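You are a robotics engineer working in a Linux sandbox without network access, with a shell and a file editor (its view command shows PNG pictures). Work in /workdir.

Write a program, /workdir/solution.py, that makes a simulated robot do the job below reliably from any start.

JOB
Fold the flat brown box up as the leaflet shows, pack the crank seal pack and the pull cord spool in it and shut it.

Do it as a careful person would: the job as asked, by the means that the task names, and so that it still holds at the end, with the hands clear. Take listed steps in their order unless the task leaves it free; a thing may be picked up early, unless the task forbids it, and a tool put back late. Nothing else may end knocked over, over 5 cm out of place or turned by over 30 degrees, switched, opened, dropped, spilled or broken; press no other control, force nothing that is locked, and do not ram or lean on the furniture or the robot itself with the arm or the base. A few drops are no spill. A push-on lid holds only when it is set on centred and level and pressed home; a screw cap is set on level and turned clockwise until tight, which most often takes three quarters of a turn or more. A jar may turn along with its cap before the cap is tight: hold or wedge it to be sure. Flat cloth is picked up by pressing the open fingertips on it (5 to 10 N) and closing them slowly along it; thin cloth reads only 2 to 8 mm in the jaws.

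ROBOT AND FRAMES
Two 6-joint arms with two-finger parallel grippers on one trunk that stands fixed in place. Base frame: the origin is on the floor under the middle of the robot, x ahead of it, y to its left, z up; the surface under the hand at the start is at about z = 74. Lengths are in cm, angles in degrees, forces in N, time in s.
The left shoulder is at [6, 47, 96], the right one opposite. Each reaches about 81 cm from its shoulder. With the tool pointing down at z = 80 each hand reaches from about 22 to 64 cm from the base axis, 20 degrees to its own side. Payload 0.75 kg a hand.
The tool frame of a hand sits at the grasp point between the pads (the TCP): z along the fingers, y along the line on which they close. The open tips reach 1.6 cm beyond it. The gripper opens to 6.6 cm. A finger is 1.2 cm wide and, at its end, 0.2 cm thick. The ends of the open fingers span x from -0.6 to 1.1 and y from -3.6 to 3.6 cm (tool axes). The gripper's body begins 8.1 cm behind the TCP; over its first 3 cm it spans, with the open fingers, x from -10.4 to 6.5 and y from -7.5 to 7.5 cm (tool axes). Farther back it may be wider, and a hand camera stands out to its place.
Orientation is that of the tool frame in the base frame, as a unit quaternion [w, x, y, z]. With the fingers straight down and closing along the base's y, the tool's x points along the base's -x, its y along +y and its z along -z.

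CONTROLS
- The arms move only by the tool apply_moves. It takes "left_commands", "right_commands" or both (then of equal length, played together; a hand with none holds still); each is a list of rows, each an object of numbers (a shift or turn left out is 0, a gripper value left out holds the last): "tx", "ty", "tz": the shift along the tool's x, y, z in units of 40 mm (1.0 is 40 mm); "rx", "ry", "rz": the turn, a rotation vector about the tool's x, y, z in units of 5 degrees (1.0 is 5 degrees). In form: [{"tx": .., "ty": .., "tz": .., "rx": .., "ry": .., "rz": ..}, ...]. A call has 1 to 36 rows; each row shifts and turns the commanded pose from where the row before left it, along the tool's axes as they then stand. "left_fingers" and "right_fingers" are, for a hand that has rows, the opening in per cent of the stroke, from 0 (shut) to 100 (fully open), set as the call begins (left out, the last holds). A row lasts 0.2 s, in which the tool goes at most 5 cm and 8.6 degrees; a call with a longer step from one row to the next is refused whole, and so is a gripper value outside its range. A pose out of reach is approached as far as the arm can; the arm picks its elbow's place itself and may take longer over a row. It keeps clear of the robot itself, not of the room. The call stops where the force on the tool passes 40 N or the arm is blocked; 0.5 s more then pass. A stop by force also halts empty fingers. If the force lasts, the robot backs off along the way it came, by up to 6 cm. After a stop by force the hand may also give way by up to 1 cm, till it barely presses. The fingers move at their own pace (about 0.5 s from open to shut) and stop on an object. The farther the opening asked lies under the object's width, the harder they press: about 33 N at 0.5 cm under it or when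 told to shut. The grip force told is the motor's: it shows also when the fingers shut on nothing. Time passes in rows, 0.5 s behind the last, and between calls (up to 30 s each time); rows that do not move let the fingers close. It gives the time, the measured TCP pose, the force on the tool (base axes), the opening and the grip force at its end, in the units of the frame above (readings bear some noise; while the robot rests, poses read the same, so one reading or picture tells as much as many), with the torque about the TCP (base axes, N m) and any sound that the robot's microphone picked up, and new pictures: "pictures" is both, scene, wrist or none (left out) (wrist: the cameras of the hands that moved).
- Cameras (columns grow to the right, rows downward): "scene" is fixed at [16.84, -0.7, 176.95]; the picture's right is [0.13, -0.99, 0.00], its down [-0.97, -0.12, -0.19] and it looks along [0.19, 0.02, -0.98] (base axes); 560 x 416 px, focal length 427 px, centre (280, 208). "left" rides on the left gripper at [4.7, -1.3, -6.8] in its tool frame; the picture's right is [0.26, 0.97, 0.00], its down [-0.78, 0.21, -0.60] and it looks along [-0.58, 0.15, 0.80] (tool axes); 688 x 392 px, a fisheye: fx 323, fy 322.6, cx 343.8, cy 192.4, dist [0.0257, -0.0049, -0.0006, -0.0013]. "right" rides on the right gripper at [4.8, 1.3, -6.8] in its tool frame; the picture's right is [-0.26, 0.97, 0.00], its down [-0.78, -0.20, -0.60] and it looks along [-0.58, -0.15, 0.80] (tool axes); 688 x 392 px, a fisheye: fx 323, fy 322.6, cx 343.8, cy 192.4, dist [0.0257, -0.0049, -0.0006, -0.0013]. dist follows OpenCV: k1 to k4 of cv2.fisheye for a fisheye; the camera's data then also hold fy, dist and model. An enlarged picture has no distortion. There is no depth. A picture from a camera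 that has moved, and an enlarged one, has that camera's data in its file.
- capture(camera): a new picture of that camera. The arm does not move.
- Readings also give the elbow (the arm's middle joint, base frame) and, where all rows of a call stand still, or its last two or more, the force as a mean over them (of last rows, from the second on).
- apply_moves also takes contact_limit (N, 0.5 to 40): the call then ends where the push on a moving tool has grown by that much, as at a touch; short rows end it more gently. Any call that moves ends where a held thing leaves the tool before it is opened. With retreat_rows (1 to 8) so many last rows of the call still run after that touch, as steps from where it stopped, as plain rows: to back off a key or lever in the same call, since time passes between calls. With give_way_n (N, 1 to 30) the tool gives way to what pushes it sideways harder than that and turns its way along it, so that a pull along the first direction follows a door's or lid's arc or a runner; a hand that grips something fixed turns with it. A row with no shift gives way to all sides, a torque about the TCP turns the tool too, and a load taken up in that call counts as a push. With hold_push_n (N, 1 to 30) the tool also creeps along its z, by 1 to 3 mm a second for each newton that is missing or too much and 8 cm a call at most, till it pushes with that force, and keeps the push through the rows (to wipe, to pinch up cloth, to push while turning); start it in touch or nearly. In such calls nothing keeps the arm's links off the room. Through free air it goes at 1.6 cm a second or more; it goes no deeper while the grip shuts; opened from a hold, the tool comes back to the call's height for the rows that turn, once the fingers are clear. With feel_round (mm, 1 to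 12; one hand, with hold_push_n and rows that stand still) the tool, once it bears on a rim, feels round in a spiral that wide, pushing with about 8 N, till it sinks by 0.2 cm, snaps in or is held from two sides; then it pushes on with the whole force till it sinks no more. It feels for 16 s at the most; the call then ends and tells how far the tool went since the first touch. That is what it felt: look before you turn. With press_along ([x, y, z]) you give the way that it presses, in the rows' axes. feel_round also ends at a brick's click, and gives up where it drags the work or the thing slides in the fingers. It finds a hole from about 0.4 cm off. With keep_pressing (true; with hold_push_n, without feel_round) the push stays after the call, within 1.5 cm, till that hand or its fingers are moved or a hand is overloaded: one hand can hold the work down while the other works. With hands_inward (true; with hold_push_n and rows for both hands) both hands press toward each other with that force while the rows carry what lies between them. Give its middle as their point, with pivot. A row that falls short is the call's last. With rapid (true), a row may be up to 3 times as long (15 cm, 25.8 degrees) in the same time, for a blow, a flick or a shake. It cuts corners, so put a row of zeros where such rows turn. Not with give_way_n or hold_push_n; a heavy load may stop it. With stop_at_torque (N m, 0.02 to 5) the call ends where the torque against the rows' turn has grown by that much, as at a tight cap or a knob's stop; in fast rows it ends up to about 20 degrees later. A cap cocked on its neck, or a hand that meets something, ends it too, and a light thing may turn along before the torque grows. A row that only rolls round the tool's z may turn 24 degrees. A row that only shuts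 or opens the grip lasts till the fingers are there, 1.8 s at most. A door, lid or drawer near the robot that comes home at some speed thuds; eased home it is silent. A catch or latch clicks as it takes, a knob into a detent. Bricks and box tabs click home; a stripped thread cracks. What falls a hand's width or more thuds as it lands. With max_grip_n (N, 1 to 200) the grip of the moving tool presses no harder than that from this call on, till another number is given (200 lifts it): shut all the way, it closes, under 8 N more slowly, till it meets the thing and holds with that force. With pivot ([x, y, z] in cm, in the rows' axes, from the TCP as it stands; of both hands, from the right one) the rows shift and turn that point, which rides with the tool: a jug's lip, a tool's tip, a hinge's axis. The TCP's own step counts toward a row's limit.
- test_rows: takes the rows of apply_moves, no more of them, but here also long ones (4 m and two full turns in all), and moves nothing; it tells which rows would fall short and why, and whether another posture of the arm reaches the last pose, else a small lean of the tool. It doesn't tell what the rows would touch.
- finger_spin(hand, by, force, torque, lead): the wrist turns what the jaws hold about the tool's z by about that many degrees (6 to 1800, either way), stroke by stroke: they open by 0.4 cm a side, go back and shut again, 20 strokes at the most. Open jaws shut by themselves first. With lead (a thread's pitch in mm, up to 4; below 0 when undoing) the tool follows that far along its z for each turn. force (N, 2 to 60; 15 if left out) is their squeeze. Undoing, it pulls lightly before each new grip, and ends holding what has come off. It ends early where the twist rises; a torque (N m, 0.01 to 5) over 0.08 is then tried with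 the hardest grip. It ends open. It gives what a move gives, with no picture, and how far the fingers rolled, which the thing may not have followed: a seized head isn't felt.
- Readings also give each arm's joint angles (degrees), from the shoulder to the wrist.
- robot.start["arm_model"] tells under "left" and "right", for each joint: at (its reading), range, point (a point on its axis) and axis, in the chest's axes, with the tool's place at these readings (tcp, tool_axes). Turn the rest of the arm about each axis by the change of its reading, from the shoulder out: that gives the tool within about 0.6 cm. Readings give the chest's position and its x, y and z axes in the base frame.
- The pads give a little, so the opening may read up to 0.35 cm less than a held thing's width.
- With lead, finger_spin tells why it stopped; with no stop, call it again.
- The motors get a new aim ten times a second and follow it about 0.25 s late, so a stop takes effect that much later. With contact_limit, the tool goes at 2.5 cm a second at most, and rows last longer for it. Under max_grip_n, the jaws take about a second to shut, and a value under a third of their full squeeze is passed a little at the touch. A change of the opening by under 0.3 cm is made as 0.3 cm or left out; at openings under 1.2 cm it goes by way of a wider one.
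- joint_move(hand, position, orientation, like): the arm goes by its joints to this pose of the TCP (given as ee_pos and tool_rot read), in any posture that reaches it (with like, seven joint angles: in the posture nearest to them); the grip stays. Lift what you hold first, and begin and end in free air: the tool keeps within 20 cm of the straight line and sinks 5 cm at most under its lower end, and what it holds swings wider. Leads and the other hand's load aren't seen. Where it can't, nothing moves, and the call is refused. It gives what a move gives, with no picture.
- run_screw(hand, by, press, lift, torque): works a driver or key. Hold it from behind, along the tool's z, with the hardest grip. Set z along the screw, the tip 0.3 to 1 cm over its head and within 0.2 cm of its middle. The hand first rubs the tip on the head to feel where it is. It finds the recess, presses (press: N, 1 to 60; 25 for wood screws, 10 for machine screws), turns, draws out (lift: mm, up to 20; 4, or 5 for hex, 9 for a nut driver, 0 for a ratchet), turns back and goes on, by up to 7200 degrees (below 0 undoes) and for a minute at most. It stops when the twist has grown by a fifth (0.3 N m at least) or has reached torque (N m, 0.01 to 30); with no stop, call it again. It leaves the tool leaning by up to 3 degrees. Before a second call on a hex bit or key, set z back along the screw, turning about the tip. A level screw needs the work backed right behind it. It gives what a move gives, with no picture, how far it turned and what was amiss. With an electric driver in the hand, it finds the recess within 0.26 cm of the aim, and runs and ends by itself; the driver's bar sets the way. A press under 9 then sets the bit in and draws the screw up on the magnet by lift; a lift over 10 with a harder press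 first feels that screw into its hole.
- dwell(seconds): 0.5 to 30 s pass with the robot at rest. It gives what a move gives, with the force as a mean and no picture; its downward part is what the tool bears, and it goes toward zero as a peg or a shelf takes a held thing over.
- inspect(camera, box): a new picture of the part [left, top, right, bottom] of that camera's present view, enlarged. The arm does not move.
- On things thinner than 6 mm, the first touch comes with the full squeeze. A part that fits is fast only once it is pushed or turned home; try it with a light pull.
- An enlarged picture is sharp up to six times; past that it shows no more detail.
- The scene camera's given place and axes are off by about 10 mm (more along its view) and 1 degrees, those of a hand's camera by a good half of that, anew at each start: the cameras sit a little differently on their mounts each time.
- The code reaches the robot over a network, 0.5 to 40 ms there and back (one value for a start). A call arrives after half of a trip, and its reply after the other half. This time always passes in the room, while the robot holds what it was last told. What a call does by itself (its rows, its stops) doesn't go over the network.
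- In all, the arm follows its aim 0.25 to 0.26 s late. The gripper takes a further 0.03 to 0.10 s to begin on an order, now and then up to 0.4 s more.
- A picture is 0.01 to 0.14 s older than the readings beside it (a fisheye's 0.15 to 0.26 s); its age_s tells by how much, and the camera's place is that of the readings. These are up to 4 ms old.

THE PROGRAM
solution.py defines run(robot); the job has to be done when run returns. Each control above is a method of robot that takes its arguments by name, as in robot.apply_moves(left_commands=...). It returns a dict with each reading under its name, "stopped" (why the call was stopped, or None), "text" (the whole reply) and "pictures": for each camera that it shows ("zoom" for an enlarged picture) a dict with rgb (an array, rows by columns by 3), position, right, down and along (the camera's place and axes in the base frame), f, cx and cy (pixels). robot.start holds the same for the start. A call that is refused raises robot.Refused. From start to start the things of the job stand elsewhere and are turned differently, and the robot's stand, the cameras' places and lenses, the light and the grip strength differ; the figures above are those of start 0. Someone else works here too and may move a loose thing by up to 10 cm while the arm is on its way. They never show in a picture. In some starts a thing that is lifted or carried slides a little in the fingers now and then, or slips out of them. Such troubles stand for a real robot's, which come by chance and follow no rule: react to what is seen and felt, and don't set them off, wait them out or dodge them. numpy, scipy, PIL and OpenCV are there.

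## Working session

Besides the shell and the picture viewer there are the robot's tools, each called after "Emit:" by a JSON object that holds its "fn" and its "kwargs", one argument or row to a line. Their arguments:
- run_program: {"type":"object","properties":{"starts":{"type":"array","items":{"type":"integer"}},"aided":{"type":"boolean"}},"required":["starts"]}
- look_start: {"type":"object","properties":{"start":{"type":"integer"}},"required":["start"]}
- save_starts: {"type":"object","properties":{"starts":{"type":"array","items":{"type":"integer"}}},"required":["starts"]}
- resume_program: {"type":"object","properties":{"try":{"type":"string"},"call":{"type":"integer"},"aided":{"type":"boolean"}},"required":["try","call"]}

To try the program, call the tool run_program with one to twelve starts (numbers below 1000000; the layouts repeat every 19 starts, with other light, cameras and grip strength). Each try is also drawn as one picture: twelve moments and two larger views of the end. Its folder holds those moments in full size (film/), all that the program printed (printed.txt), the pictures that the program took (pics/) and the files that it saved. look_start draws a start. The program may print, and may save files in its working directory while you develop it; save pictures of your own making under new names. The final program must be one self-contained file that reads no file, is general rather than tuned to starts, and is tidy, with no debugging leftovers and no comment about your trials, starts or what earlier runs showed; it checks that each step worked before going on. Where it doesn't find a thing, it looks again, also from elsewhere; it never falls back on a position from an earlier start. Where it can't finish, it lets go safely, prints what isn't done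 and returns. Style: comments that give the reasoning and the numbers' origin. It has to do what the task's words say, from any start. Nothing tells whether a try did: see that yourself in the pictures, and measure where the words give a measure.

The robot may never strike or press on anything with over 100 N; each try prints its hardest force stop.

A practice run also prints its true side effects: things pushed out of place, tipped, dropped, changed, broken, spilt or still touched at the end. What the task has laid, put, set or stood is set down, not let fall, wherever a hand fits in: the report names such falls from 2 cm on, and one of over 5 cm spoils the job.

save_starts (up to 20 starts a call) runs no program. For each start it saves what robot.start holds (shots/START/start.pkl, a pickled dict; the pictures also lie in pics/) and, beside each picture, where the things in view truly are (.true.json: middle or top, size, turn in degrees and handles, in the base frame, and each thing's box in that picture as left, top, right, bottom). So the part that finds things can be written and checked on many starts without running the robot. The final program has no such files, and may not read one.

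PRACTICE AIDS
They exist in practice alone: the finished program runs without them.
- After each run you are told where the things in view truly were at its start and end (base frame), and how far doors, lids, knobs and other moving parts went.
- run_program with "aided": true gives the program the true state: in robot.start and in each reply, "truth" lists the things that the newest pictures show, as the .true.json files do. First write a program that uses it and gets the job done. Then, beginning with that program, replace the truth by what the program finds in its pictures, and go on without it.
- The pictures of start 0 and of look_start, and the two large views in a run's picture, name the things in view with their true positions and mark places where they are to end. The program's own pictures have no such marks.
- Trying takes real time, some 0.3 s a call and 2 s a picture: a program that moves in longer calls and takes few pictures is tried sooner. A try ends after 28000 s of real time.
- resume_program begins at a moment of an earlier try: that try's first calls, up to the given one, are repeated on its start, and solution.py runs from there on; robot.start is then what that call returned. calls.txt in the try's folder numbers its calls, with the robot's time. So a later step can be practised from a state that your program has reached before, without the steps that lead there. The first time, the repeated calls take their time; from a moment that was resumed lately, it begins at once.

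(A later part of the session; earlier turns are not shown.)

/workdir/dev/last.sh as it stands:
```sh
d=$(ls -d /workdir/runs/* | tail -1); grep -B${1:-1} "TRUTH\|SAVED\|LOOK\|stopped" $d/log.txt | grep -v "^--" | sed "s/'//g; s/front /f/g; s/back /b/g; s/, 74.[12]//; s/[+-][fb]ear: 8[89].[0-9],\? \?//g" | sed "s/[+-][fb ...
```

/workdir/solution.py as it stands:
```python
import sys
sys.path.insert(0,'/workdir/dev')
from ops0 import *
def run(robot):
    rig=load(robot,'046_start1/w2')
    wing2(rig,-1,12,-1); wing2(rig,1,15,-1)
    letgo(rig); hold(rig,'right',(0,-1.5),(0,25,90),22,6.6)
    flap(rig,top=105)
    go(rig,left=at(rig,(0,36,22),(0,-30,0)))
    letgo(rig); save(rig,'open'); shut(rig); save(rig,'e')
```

View /workdir/pics/z.png

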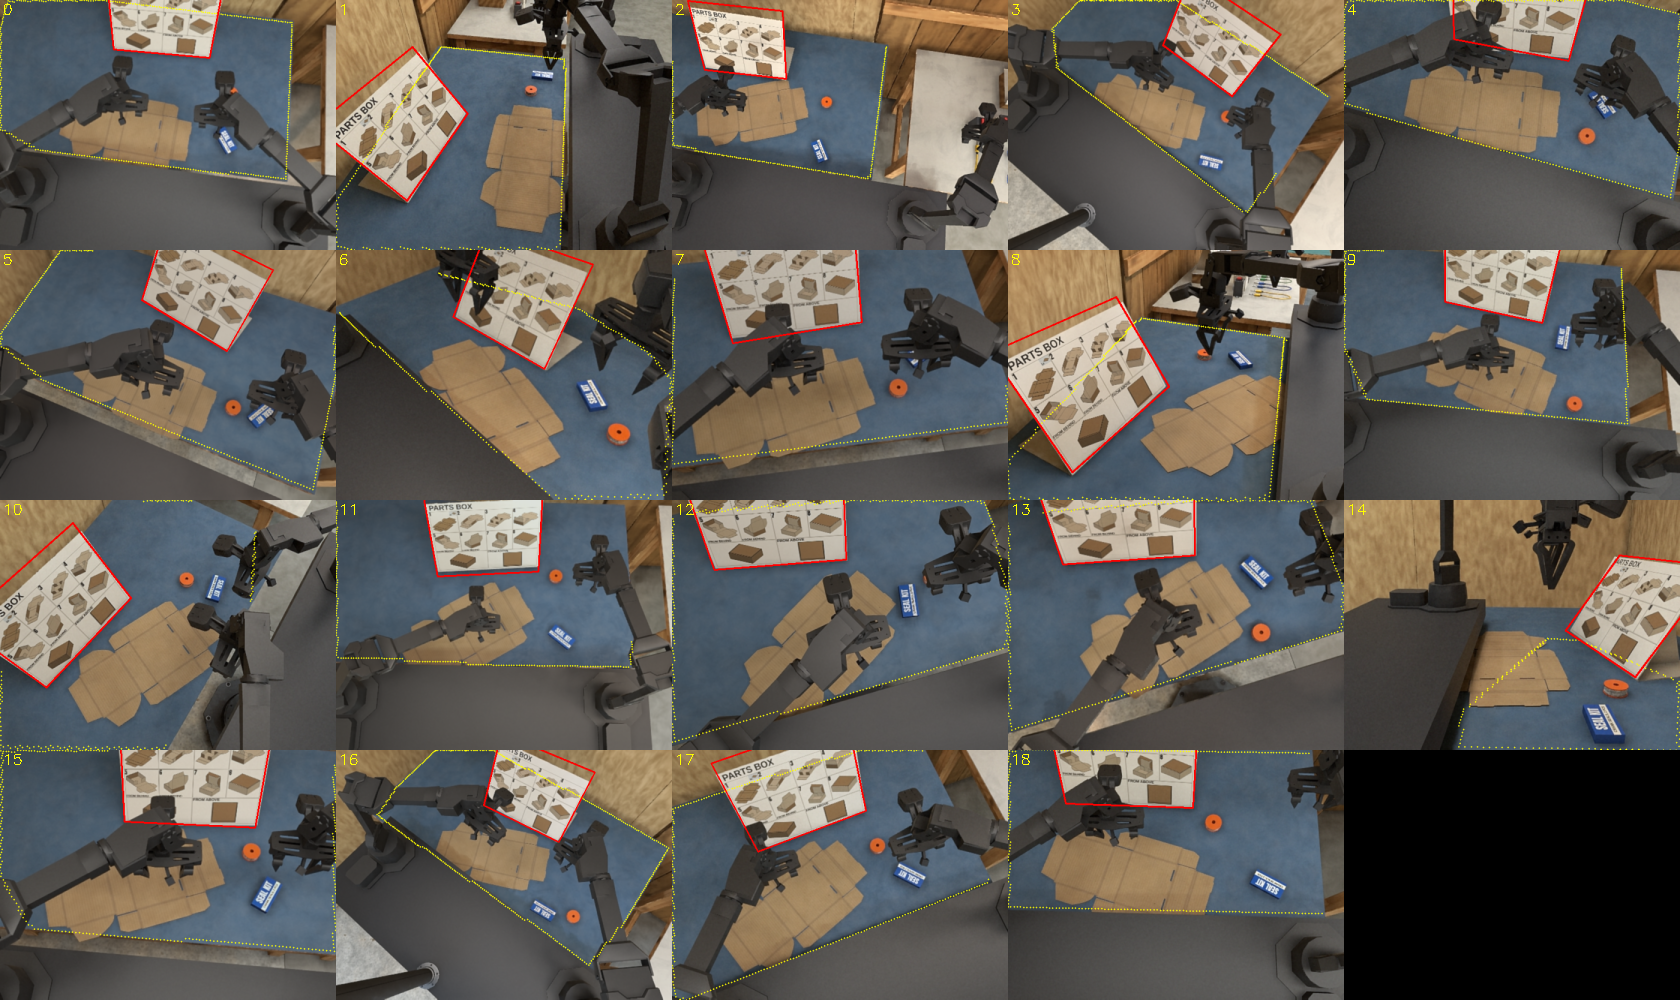

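```bash
cd /workdir && cp dev/layouts.pkl dev/layouts0.pkl; f(){ grep "TRUTH" runs/$1_start1/log.txt | sed "s/'//g; s/front /f/g; s/back /b/g; s/, 74.[12]//; s/TRUTH //" | sed "$2" | cut -c1-170; }; echo 026; f 026 "" | head -24; sed -n '/def run/,$p' runs/035_start1/solution.py; f 035 "" | head -14; E="s/[+-][fb]ear: \(8[5-9]\|9[0-3]\).[0-9],\? \?//g; s/[+-]side: \(8[5-9]\|90\).[0-9],\? \?//g"; echo 039; f 039 "$E" | head -16; echo 045; f 045 "$E; s/fwall: [0-9.]*, //; s/inner wall: [0-9.]*,\? \?//" | head -14
```

```text
026
(up, 20) ([31.8, 11.4], 2.0, 0) {+side: 19.3}
off ([31.8, 11.4], 2.0, 0) {+side: 5.4}
(up, 45) ([31.6, 11.4], 3.0, 0) {+side: 44.2}
off ([31.6, 11.4], 3.0, 0) {+side: 20.2}
(up, 70) ([31.6, 11.4], 3.0, 0) {+side: 71.5}
off ([31.6, 11.4], 3.0, 0) {+side: 36.1}
top ([31.5, 11.4], 3.0, 0) {+side: 135.2, +bear: -1.7, +fear: -1.7}
off ([31.4, 11.1], 3.0, 0) {+side: 77.0, +bear: -1.3, +fear: -1.3}
dragged ([38.4, 6.9], 9.0, 0) {+fear: -1.3, +side: 76.0, +bear: -1.2}
(up, 20) ([38.5, 7.1], 9.0, 0) {-side: 16.1, +side: 76.0, +bear: -1.2, +fear: -1.3}
off ([38.5, 7.1], 9.0, 0) {-side: 1.7, +side: 76.0, +bear: -1.2, +fear: -1.3}
(up, 20) ([38.7, 7.4], 8.0, 0) {-side: 17.8, +side: 76.0, +bear: -1.2, +fear: -1.2}
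off ([38.7, 7.4], 8.0, 0) {-side: 4.0, +side: 76.0, +bear: -1.2, +fear: -1.2}
(up, 45) ([38.7, 7.4], 8.0, 0) {-side: 48.0, +side: 76.0, +bear: -1.2, +fear: -1.2}
off ([38.7, 7.4], 8.0, 0) {-side: 21.3, +side: 76.0, +bear: -1.2, +fear: -1.2}
(up, 70) ([38.7, 7.5], 8.0, 0) {-side: 67.4, +side: 76.0, +bear: -1.2, +fear: -1.2}
off ([38.7, 7.5], 8.0, 0) {-side: 33.6, +side: 76.0, +bear: -1.2, +fear: -1.2}
top ([38.7, 7.5], 9.0, 0) {-side: 136.6, +side: 76.0, +bear: -1.2, -fear: -4.0, -bear: -3.9, +fear: -1.2}
off ([38.4, 7.8], 9.0, 0) {-side: 77.6, +side: 76.0, +bear: -1.2, -fear: -1.0, -bear: -1.0, +fear: -1.2}
 ([38.4, 7.8], 9.0, 0) {-side: 77.6, +side: 76.0, +bear: -1.2, -fear: -1.0, -bear: -1.0, +fear: -1.2}
def run(robot):
    rig=load(robot,'026_start1/e'); rig.scene.expect('side+',76,1); rig.scene.expect('side-',77.6,1)
    overfold(rig,-1,'right',(10,15,90),'left',(-5,-35,0),(3.5,3),152,v=-2.5)
    go(rig,left=at(rig,(0,19,10),(0,-15,0)))
    carry(rig,(-8.0,-25),(46,-30),-90) if 0 else None
    go(rig,right=at(rig,(0,-6,12),(0,15,0)),fingers={'right':0})
    carry(rig,(34.4,-18.1),(46,-30),-90)
    drag(rig,(32.5,3,0)); setang(rig)
    go(rig,right=at(rig,(0,-12,12),(0,25,0)))
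    overfold(rig,1,'left',(-12,-20,-90),'right',(10,30,0),(-3.5,-3),152,v=2.5)
    save(rig,'sides')
    go(rig,left=at(rig,(0,15,12),(0,-25,0)))
    hold(rig,'left',(0,15),(0,-25,0))
    ear(rig,1,-1,'right'); ear(rig,-1,-1,'right'); letgo(rig)
    hold(rig,'right',(0,-15),(0,25,0))
    ear(rig,1,1,'left'); ear(rig,-1,1,'left'); letgo(rig); save(rig,'ears')
    go(rig,right=at(rig,(0,-20,12),(0,25,0)))
    hold(rig,'left',(0,4.5),(0,-40,0),20)
    front_pry(rig); front_push(rig); save(rig,'up')
    if hasattr(builtins,'DRY'): rig.scene.expect('front',52,1)
    roll(rig); letgo(rig)
    snap(rig); save(rig,'e')
top ([38.3, 7.8], 9.0, 0) {-side: 147.4, +side: 76.0, +bear: -1.2, -fear: -28.2, -bear: -28.2, +fear: -1.2}
held ([38.3, 7.8], 9.0, 0) {-side: 149.3, +side: 76.0, +bear: -1.2, -fear: -37.1, -bear: -37.1, +fear: -1.2}
off ([38.2, 7.9], 9.0, 0) {-side: 86.8, +side: 76.0, +bear: -1.2, -fear: -15.7, -bear: -15.7, +fear: -1.2}
dragged ([34.2, 3.5], 4.0, 0) {-side: 86.3, -fear: -15.7, +side: 75.8, +fear: -1.2, -bear: -15.7}
top ([34.2, 3.5], 4.0, 0) {+side: 147.5, -side: 86.3, -fear: -15.7, +bear: -28.4, +fear: -28.4, -bear: -15.7}
held ([34.2, 3.5], 4.0, 0) {+side: 155.8, -side: 86.3, +bear: -60.5, -fear: -15.7, +fear: -60.5, -bear: -15.7}
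off ([34.1, 3.4], 4.0, 0) {+side: 88.9, -side: 86.3, -fear: -15.7, +bear: -27.5, +fear: -27.5, -bear: -15.7}
039
press ([32.1, 2.0], 0.0, 0) {}
lift ([32.1, 2.1], 0.0, 0) {}
off ([32.1, 2.1], 0.0, 0) {}
press ([32.1, 2.1], 0.0, 0) {fwall: 0.8, }
lift ([32.1, 2.2], 0.0, 0) {inner wall: 15.0, wall top: 30.6, fwall: 1.7, }
off ([32.1, 2.2], 0.0, 0) {inner wall: 2.8, wall top: 12.5, fwall: 0.6, }
under ([32.1, 2.2], 0.0, 0) {inner wall: 2.8, wall top: 12.5, fwall: 0.6, }
30 ([32.1, 2.2], 0.0, 0) {inner wall: 10.2, wall top: 26.0, fwall: 14.7, }
up ([32.1, 2.2], 0.0, 0) {inner wall: 7.2, wall top: 20.4, fwall: 86.8, }
off ([32.1, 2.2], 0.0, 0) {inner wall: 3.3, wall top: 13.1, fwall: 45.3, }
90 ([32.1, 2.2], 0.0, 0) {wall top: 75.8, inner wall: 14.7, fwall: 87.2, }
110 ([32.1, 2.2], 0.0, 0) {wall top: 93.9, inner wall: 15.2, fwall: 87.4, }
128 ([32.1, 2.2], 0.0, 0) {inner wall: 35.2, wall top: 92.0, fwall: 87.8, }
146 ([32.1, 2.2], 0.0, 0) {inner wall: 48.6, fwall: 88.7, wall top: 97.1, }
162 ([32.1, 2.2], 0.0, 0) {inner wall: 63.2, fwall: 89.0, wall top: 97.2, }
180 ([32.1, 2.2], 0.0, 0) {inner wall: 109.6, fwall: 90.0, wall top: 70.5, }
045
top ([31.7, 3.0], -1.0, 0) {wall top: 83.8, }
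slid ([37.0, 2.0], 0.0, 0) {wall top: 83.4, }
press ([37.0, 1.9], 0.0, 0) {wall top: 83.4, }
lift ([37.0, 1.7], 0.0, 0) {lid flap: 38.0, wall top: 83.4, lid: 2.4, }
off ([37.0, 1.7], 0.0, 0) {lid flap: 16.4, wall top: 83.4, }
under ([37.0, 1.7], 0.0, 0) {lid flap: 16.4, wall top: 83.4, }
30 ([37.0, 1.6], 0.0, 0) {lid flap: 23.8, wall top: 83.4, lid: 13.2, bwall: 16.9}
up ([37.0, 1.6], 0.0, 0) {lid flap: 19.1, wall top: 83.4, bwall: 90.4, lid: 11.1}
off ([37.0, 1.6], 0.0, 0) {lid flap: 17.5, wall top: 83.4, bwall: 37.9}
gripped ([37.0, 1.6], 0.0, 0) {wall top: 83.4, bwall: 37.2, lid: 0.6, lid flap: 17.4}
in ([36.9, 1.7], 0.0, 0) {+lid wing: 115.0, wall top: 83.4, lid flap: 17.4, lid: -0.6, bwall: 39.0}
off ([36.8, 1.7], 1.0, 0) {wall top: 83.4, bwall: 36.7, +lid wing: 62.9, lid flap: 17.4}
ready ([36.8, 1.7], 1.0, 0) {+lid wing: 62.9, wall top: 83.4, lid flap: 17.4, bwall: 36.7}
87 ([36.8, 1.7], 1.0, 0) {+lid wing: 77.7, wall top: 83.4, lid flap: 17.4, bwall: 38.3}
```

```bash
cd /workdir && E="s/[+-][fb]ear: \(8[5-9]\|9[0-3]\).[0-9],\? \?//g; s/[+-]side: \(8[5-9]\|90\).[0-9],\? \?//g; s/fwall: [0-9.]*, //; s/inner wall: [0-9.]*,\? \?//"; f(){ grep "TRUTH" runs/$1_start1/log.txt | sed "s/'//g; s/front /f/g; s/back /b/g; s/, 74.[12]//; s/TRUTH //" | sed "$2" | cut -c1-170; }; f 048 "$E" | tail -26; grep "^#" runs/044_start1/log.txt | cut -c1-150; grep "^#" runs/036_start1/log.txt | sed -n 12,26p | cut -c1-140
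```

```text
166 ([36.7, 1.4], 1.0, 0) {+lid wing: 163.5, lid flap: 12.4, lid: -1.4, wall top: 83.4, bwall: 31.9, }
off ([36.7, 1.4], 1.0, 0) {wall top: 83.4, bwall: 29.9, lid flap: 12.4, +lid wing: 94.5}
gripped ([36.8, 1.5], 1.0, 0) {lid flap: 14.2, wall top: 83.4, bwall: 29.7, lid: -1.8}
in ([36.8, 1.4], 0.0, 0) {lid flap: 103.0, wall top: 83.4, lid: 1.4, -lid wing: 94.8, +lid wing: 94.5, }
off ([36.8, 1.4], 0.0, 0) {wall top: 83.4, lid flap: 56.6, bwall: 30.3, -lid wing: 94.8}
under ([36.8, 1.4], 0.0, 1) {wall top: 83.4, lid flap: 56.6, +lid wing: 94.5, -lid wing: 94.8, }
up ([36.8, 1.5], 0.0, 0) {wall top: 83.4, lid: 3.8, bwall: 87.9, +lid wing: 94.4, -lid wing: 94.8, }
(75, 60) ([36.8, 1.4], 1.0, 0) {wall top: 83.4, lid: 28.3, bwall: 90.4, +lid wing: 94.4, -lid wing: 94.8, }
(50, 40) ([36.8, 1.4], 1.0, 0) {wall top: 83.4, bwall: 90.4, lid: 48.5, lid flap: 56.0, +lid wing: 94.4, -lid wing: 94.8}
(34, 28) ([36.7, 1.5], 1.0, 0) {wall top: 83.4, bwall: 90.4, lid: 60.6, lid flap: 56.0, +lid wing: 94.4, -lid wing: 94.8}
 ([36.7, 1.5], 1.0, 0) {wall top: 83.4, bwall: 90.4, lid: 60.7, lid flap: 56.0, +lid wing: 94.4, -lid wing: 94.8, }
ready ([36.7, 1.5], 1.0, 0) {lid flap: 56.0, bwall: 90.4, lid: 61.8, wall top: 83.4, +lid wing: 94.4, -lid wing: 94.8, }
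(28, np.float64(56.6)) ([36.7, 1.5], 1.0, 0) {lid flap: 56.0, bwall: 90.4, lid: 63.5, wall top: 83.4, +lid wing: 94.4, -lid wing: 94.8, }
(28, 75) ([36.7, 1.5], 1.0, 0) {lid flap: 64.9, bwall: 90.4, wall top: 83.4, lid: 63.9, +lid wing: 94.4, -lid wing: 94.8, }
(28, 90) ([36.7, 1.5], 1.0, 0) {lid flap: 79.7, bwall: 90.4, wall top: 83.4, lid: 63.9, +lid wing: 94.4, -lid wing: 94.8, }
(27, 108) ([36.8, 1.5], 1.0, 0) {lid flap: 91.3, bwall: 85.8, wall top: 83.4, lid: 72.6, +lid wing: 94.4, -lid wing: 94.7, }
(23, 108) ([36.8, 1.5], 1.0, 0) {lid flap: 97.5, bwall: 86.0, wall top: 83.4, lid: 73.9, +lid wing: 94.1, -lid wing: 94.5, }
(19, 108) ([36.8, 1.6, 74.3], 1.0, 1) {lid flap: 94.4, wall top: 83.4, bwall: 86.8, lid: 79.9, +lid wing: 93.6, -lid wing: 93.8, }
(16, 104) ([36.8, 1.7], 1.0, 0) {lid flap: 94.2, wall top: 83.4, bwall: 86.9, lid: 81.0, +lid wing: 93.6, -lid wing: 93.7, }
away ([36.8, 1.7], 0.0, 0) {bwall: 86.9, lid: 81.0, wall top: 83.4, lid flap: 94.2, +lid wing: 93.6, -lid wing: 93.7, }
8 ([36.5, 2.0], 1.0, 0) {bwall: 88.0, lid: 94.7, wall top: 83.4, +lid wing: 93.5, -lid wing: 93.5, lid flap: 85.1, }
0 ([36.6, 2.0], 0.0, 0) {bwall: 88.0, lid: 94.6, wall top: 83.4, +lid wing: 93.5, -lid wing: 93.5, lid flap: 85.2, }
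pressed ([36.6, 1.9], 0.0, 0) {bwall: 88.0, wall top: 85.6, lid flap: 85.0, lid: 94.7, +lid wing: 93.5, -lid wing: 93.5, }
left off ([36.6, 1.5], 0.0, 0) {wall top: 87.7, lid flap: 83.9, lid: 94.7, -lid wing: 93.5, +lid wing: 93.4, bwall: 88.0, }
off ([36.6, 1.5], 0.0, 0) {wall top: 87.7, lid: 94.7, lid flap: 83.9, bwall: 88.0, -lid wing: 93.5, +lid wing: 93.4, }
 ([36.6, 1.5], 0.0, 0) {wall top: 87.7, lid: 94.7, lid flap: 83.9, bwall: 88.0, +lid wing: 93.4, -lid wing: 93.5}
#2 t401.0 R[-0.   -7.33  2.7 ] e[-0.22  0.1  -0.24] F[  0   4 -10] o0.8
#3 t402.4 R[-0.   -7.33  2.7 ] e[-0.22  0.07 -0.22] F[ 4  6 -8] o0.9
#4 t403.5 R[-0.   -7.33  2.5 ] e[-0.22  0.08 -0.17] F[ 2  7 15] o0.9
#5 t404.6 R[-0.   -7.33  2.3 ] e[-0.19  0.09  0.03] F[ 0  3 14] o0.9
#6 t405.8 R[-0.   -7.33  2.1 ] e[-0.23  0.1   0.14] F[ 0  2 20] o0.9 heard: click, click
#7 t407.2 R[-0.   -7.33  1.8 ] e[-0.23  0.09  0.27] F[ 0  4 20] o0.9
#8 t409.0 R[-0.   -7.33  1.96] e[-0.24  0.1   0.27] F[ 0  3 -7] o0.9
#9 t410.3 R[-0.   -7.33  1.96] e[-0.08  0.05  0.31] F[ 0  0 -3] o3.0
#10 t411.8 R[-0.   -7.33  9.  ] e[-0.23 -0.04 -0.27] F[ 0 -1 -4] o3.0
#11 t413.4 R[-0.  -7.1  7. ] e[-0.2   0.02 -0.17] F[1 2 2] o0.0
#12 t414.9 R[-0.   -7.1   6.15] e[-0.28 -0.09 -0.1 ] F[ 0  0 11] o0.0
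#13 t416.2 R[-0.   -7.1   6.15] e[-0.25 -0.07 -0.11] F[ 0  1 18] o0.0
#14 t417.8 R[-0.   -7.1   6.15] e[-0.25 -0.06 -0.12] F[ 4  6 24] o0.0
#15 t419.5 R[-0.  -7.1 10. ] e[-0.32 -0.04 -0.26] F[-1 -1 -4] o0.0
#13 t249.7 R[  8.68 -11.2    9.  ] e[-0.09  0.08 -0.  ] F[-6 -6  1] o5.4
#14 t251.0 R[  8.59 -11.2    3.9 ] e[ 0.04 -0.01  0.14] F[1 1 2] o5.4
#15 t252.5 R[  8.59 -11.2    3.9 ] e[ 0.17 -0.03 -0.06] F[4 4 7] o0.2
#16 t260.3 R[ 7.27 -3.78  3.98] e[-0.13  0.31  0.06] F[-7 -6  0] o0.2
#17 t261.8 R[ 7.27 -3.78  3.98] e[-0.13  0.32  0.06] F[-5 -6  0] o0.2
#18 t264.3 R[ 4.97 -7.46  4.1 ] e[-0.13  0.11  0.  ] F[ 6  9 -3] o0.2
#19 t265.5 R[ 4.97 -7.46  4.1 ] e[-0.03 -0.02  0.06] F[ 6  8 -4] o2.4
#20 t266.8 R[ 5.24 -7.46  9.19] e[-0.14 -0.05 -0.03] F[ 0 -1 -5] o2.4
#21 t269.9 R[ -9.09 -11.2    8.99] e[ 0.15 -0.09 -0.06] F[ 4  6 -2] o5.4
#22 t271.5 R[ -8.76 -11.2    3.9 ] e[ 0.19 -0.17 -0.07] F[1 1 2] o5.4
#23 t273.0 R[ -8.76 -11.2    3.9 ] e[ 0.16 -0.23 -0.16] F[-3 -4  4] o0.2
#24 t280.8 R[-7.27 -3.78  3.98] e[0.08 0.38 0.21] F[ 1  2 -1] o0.2
#25 t282.3 R[-7.27 -3.78  3.98] e[0.1  0.39 0.18] F[ 0  2 -1] o0.2
#26 t284.8 R[-4.97 -7.46  4.1 ] e[ 0.36 -0.03  0.04] F[ 5  9 -3] o0.2
#27 t286.0 R[-4.97 -7.46  4.1 ] e[ 0.3  -0.12 -0.  ] F[ 4  7 -3] o2.4
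```

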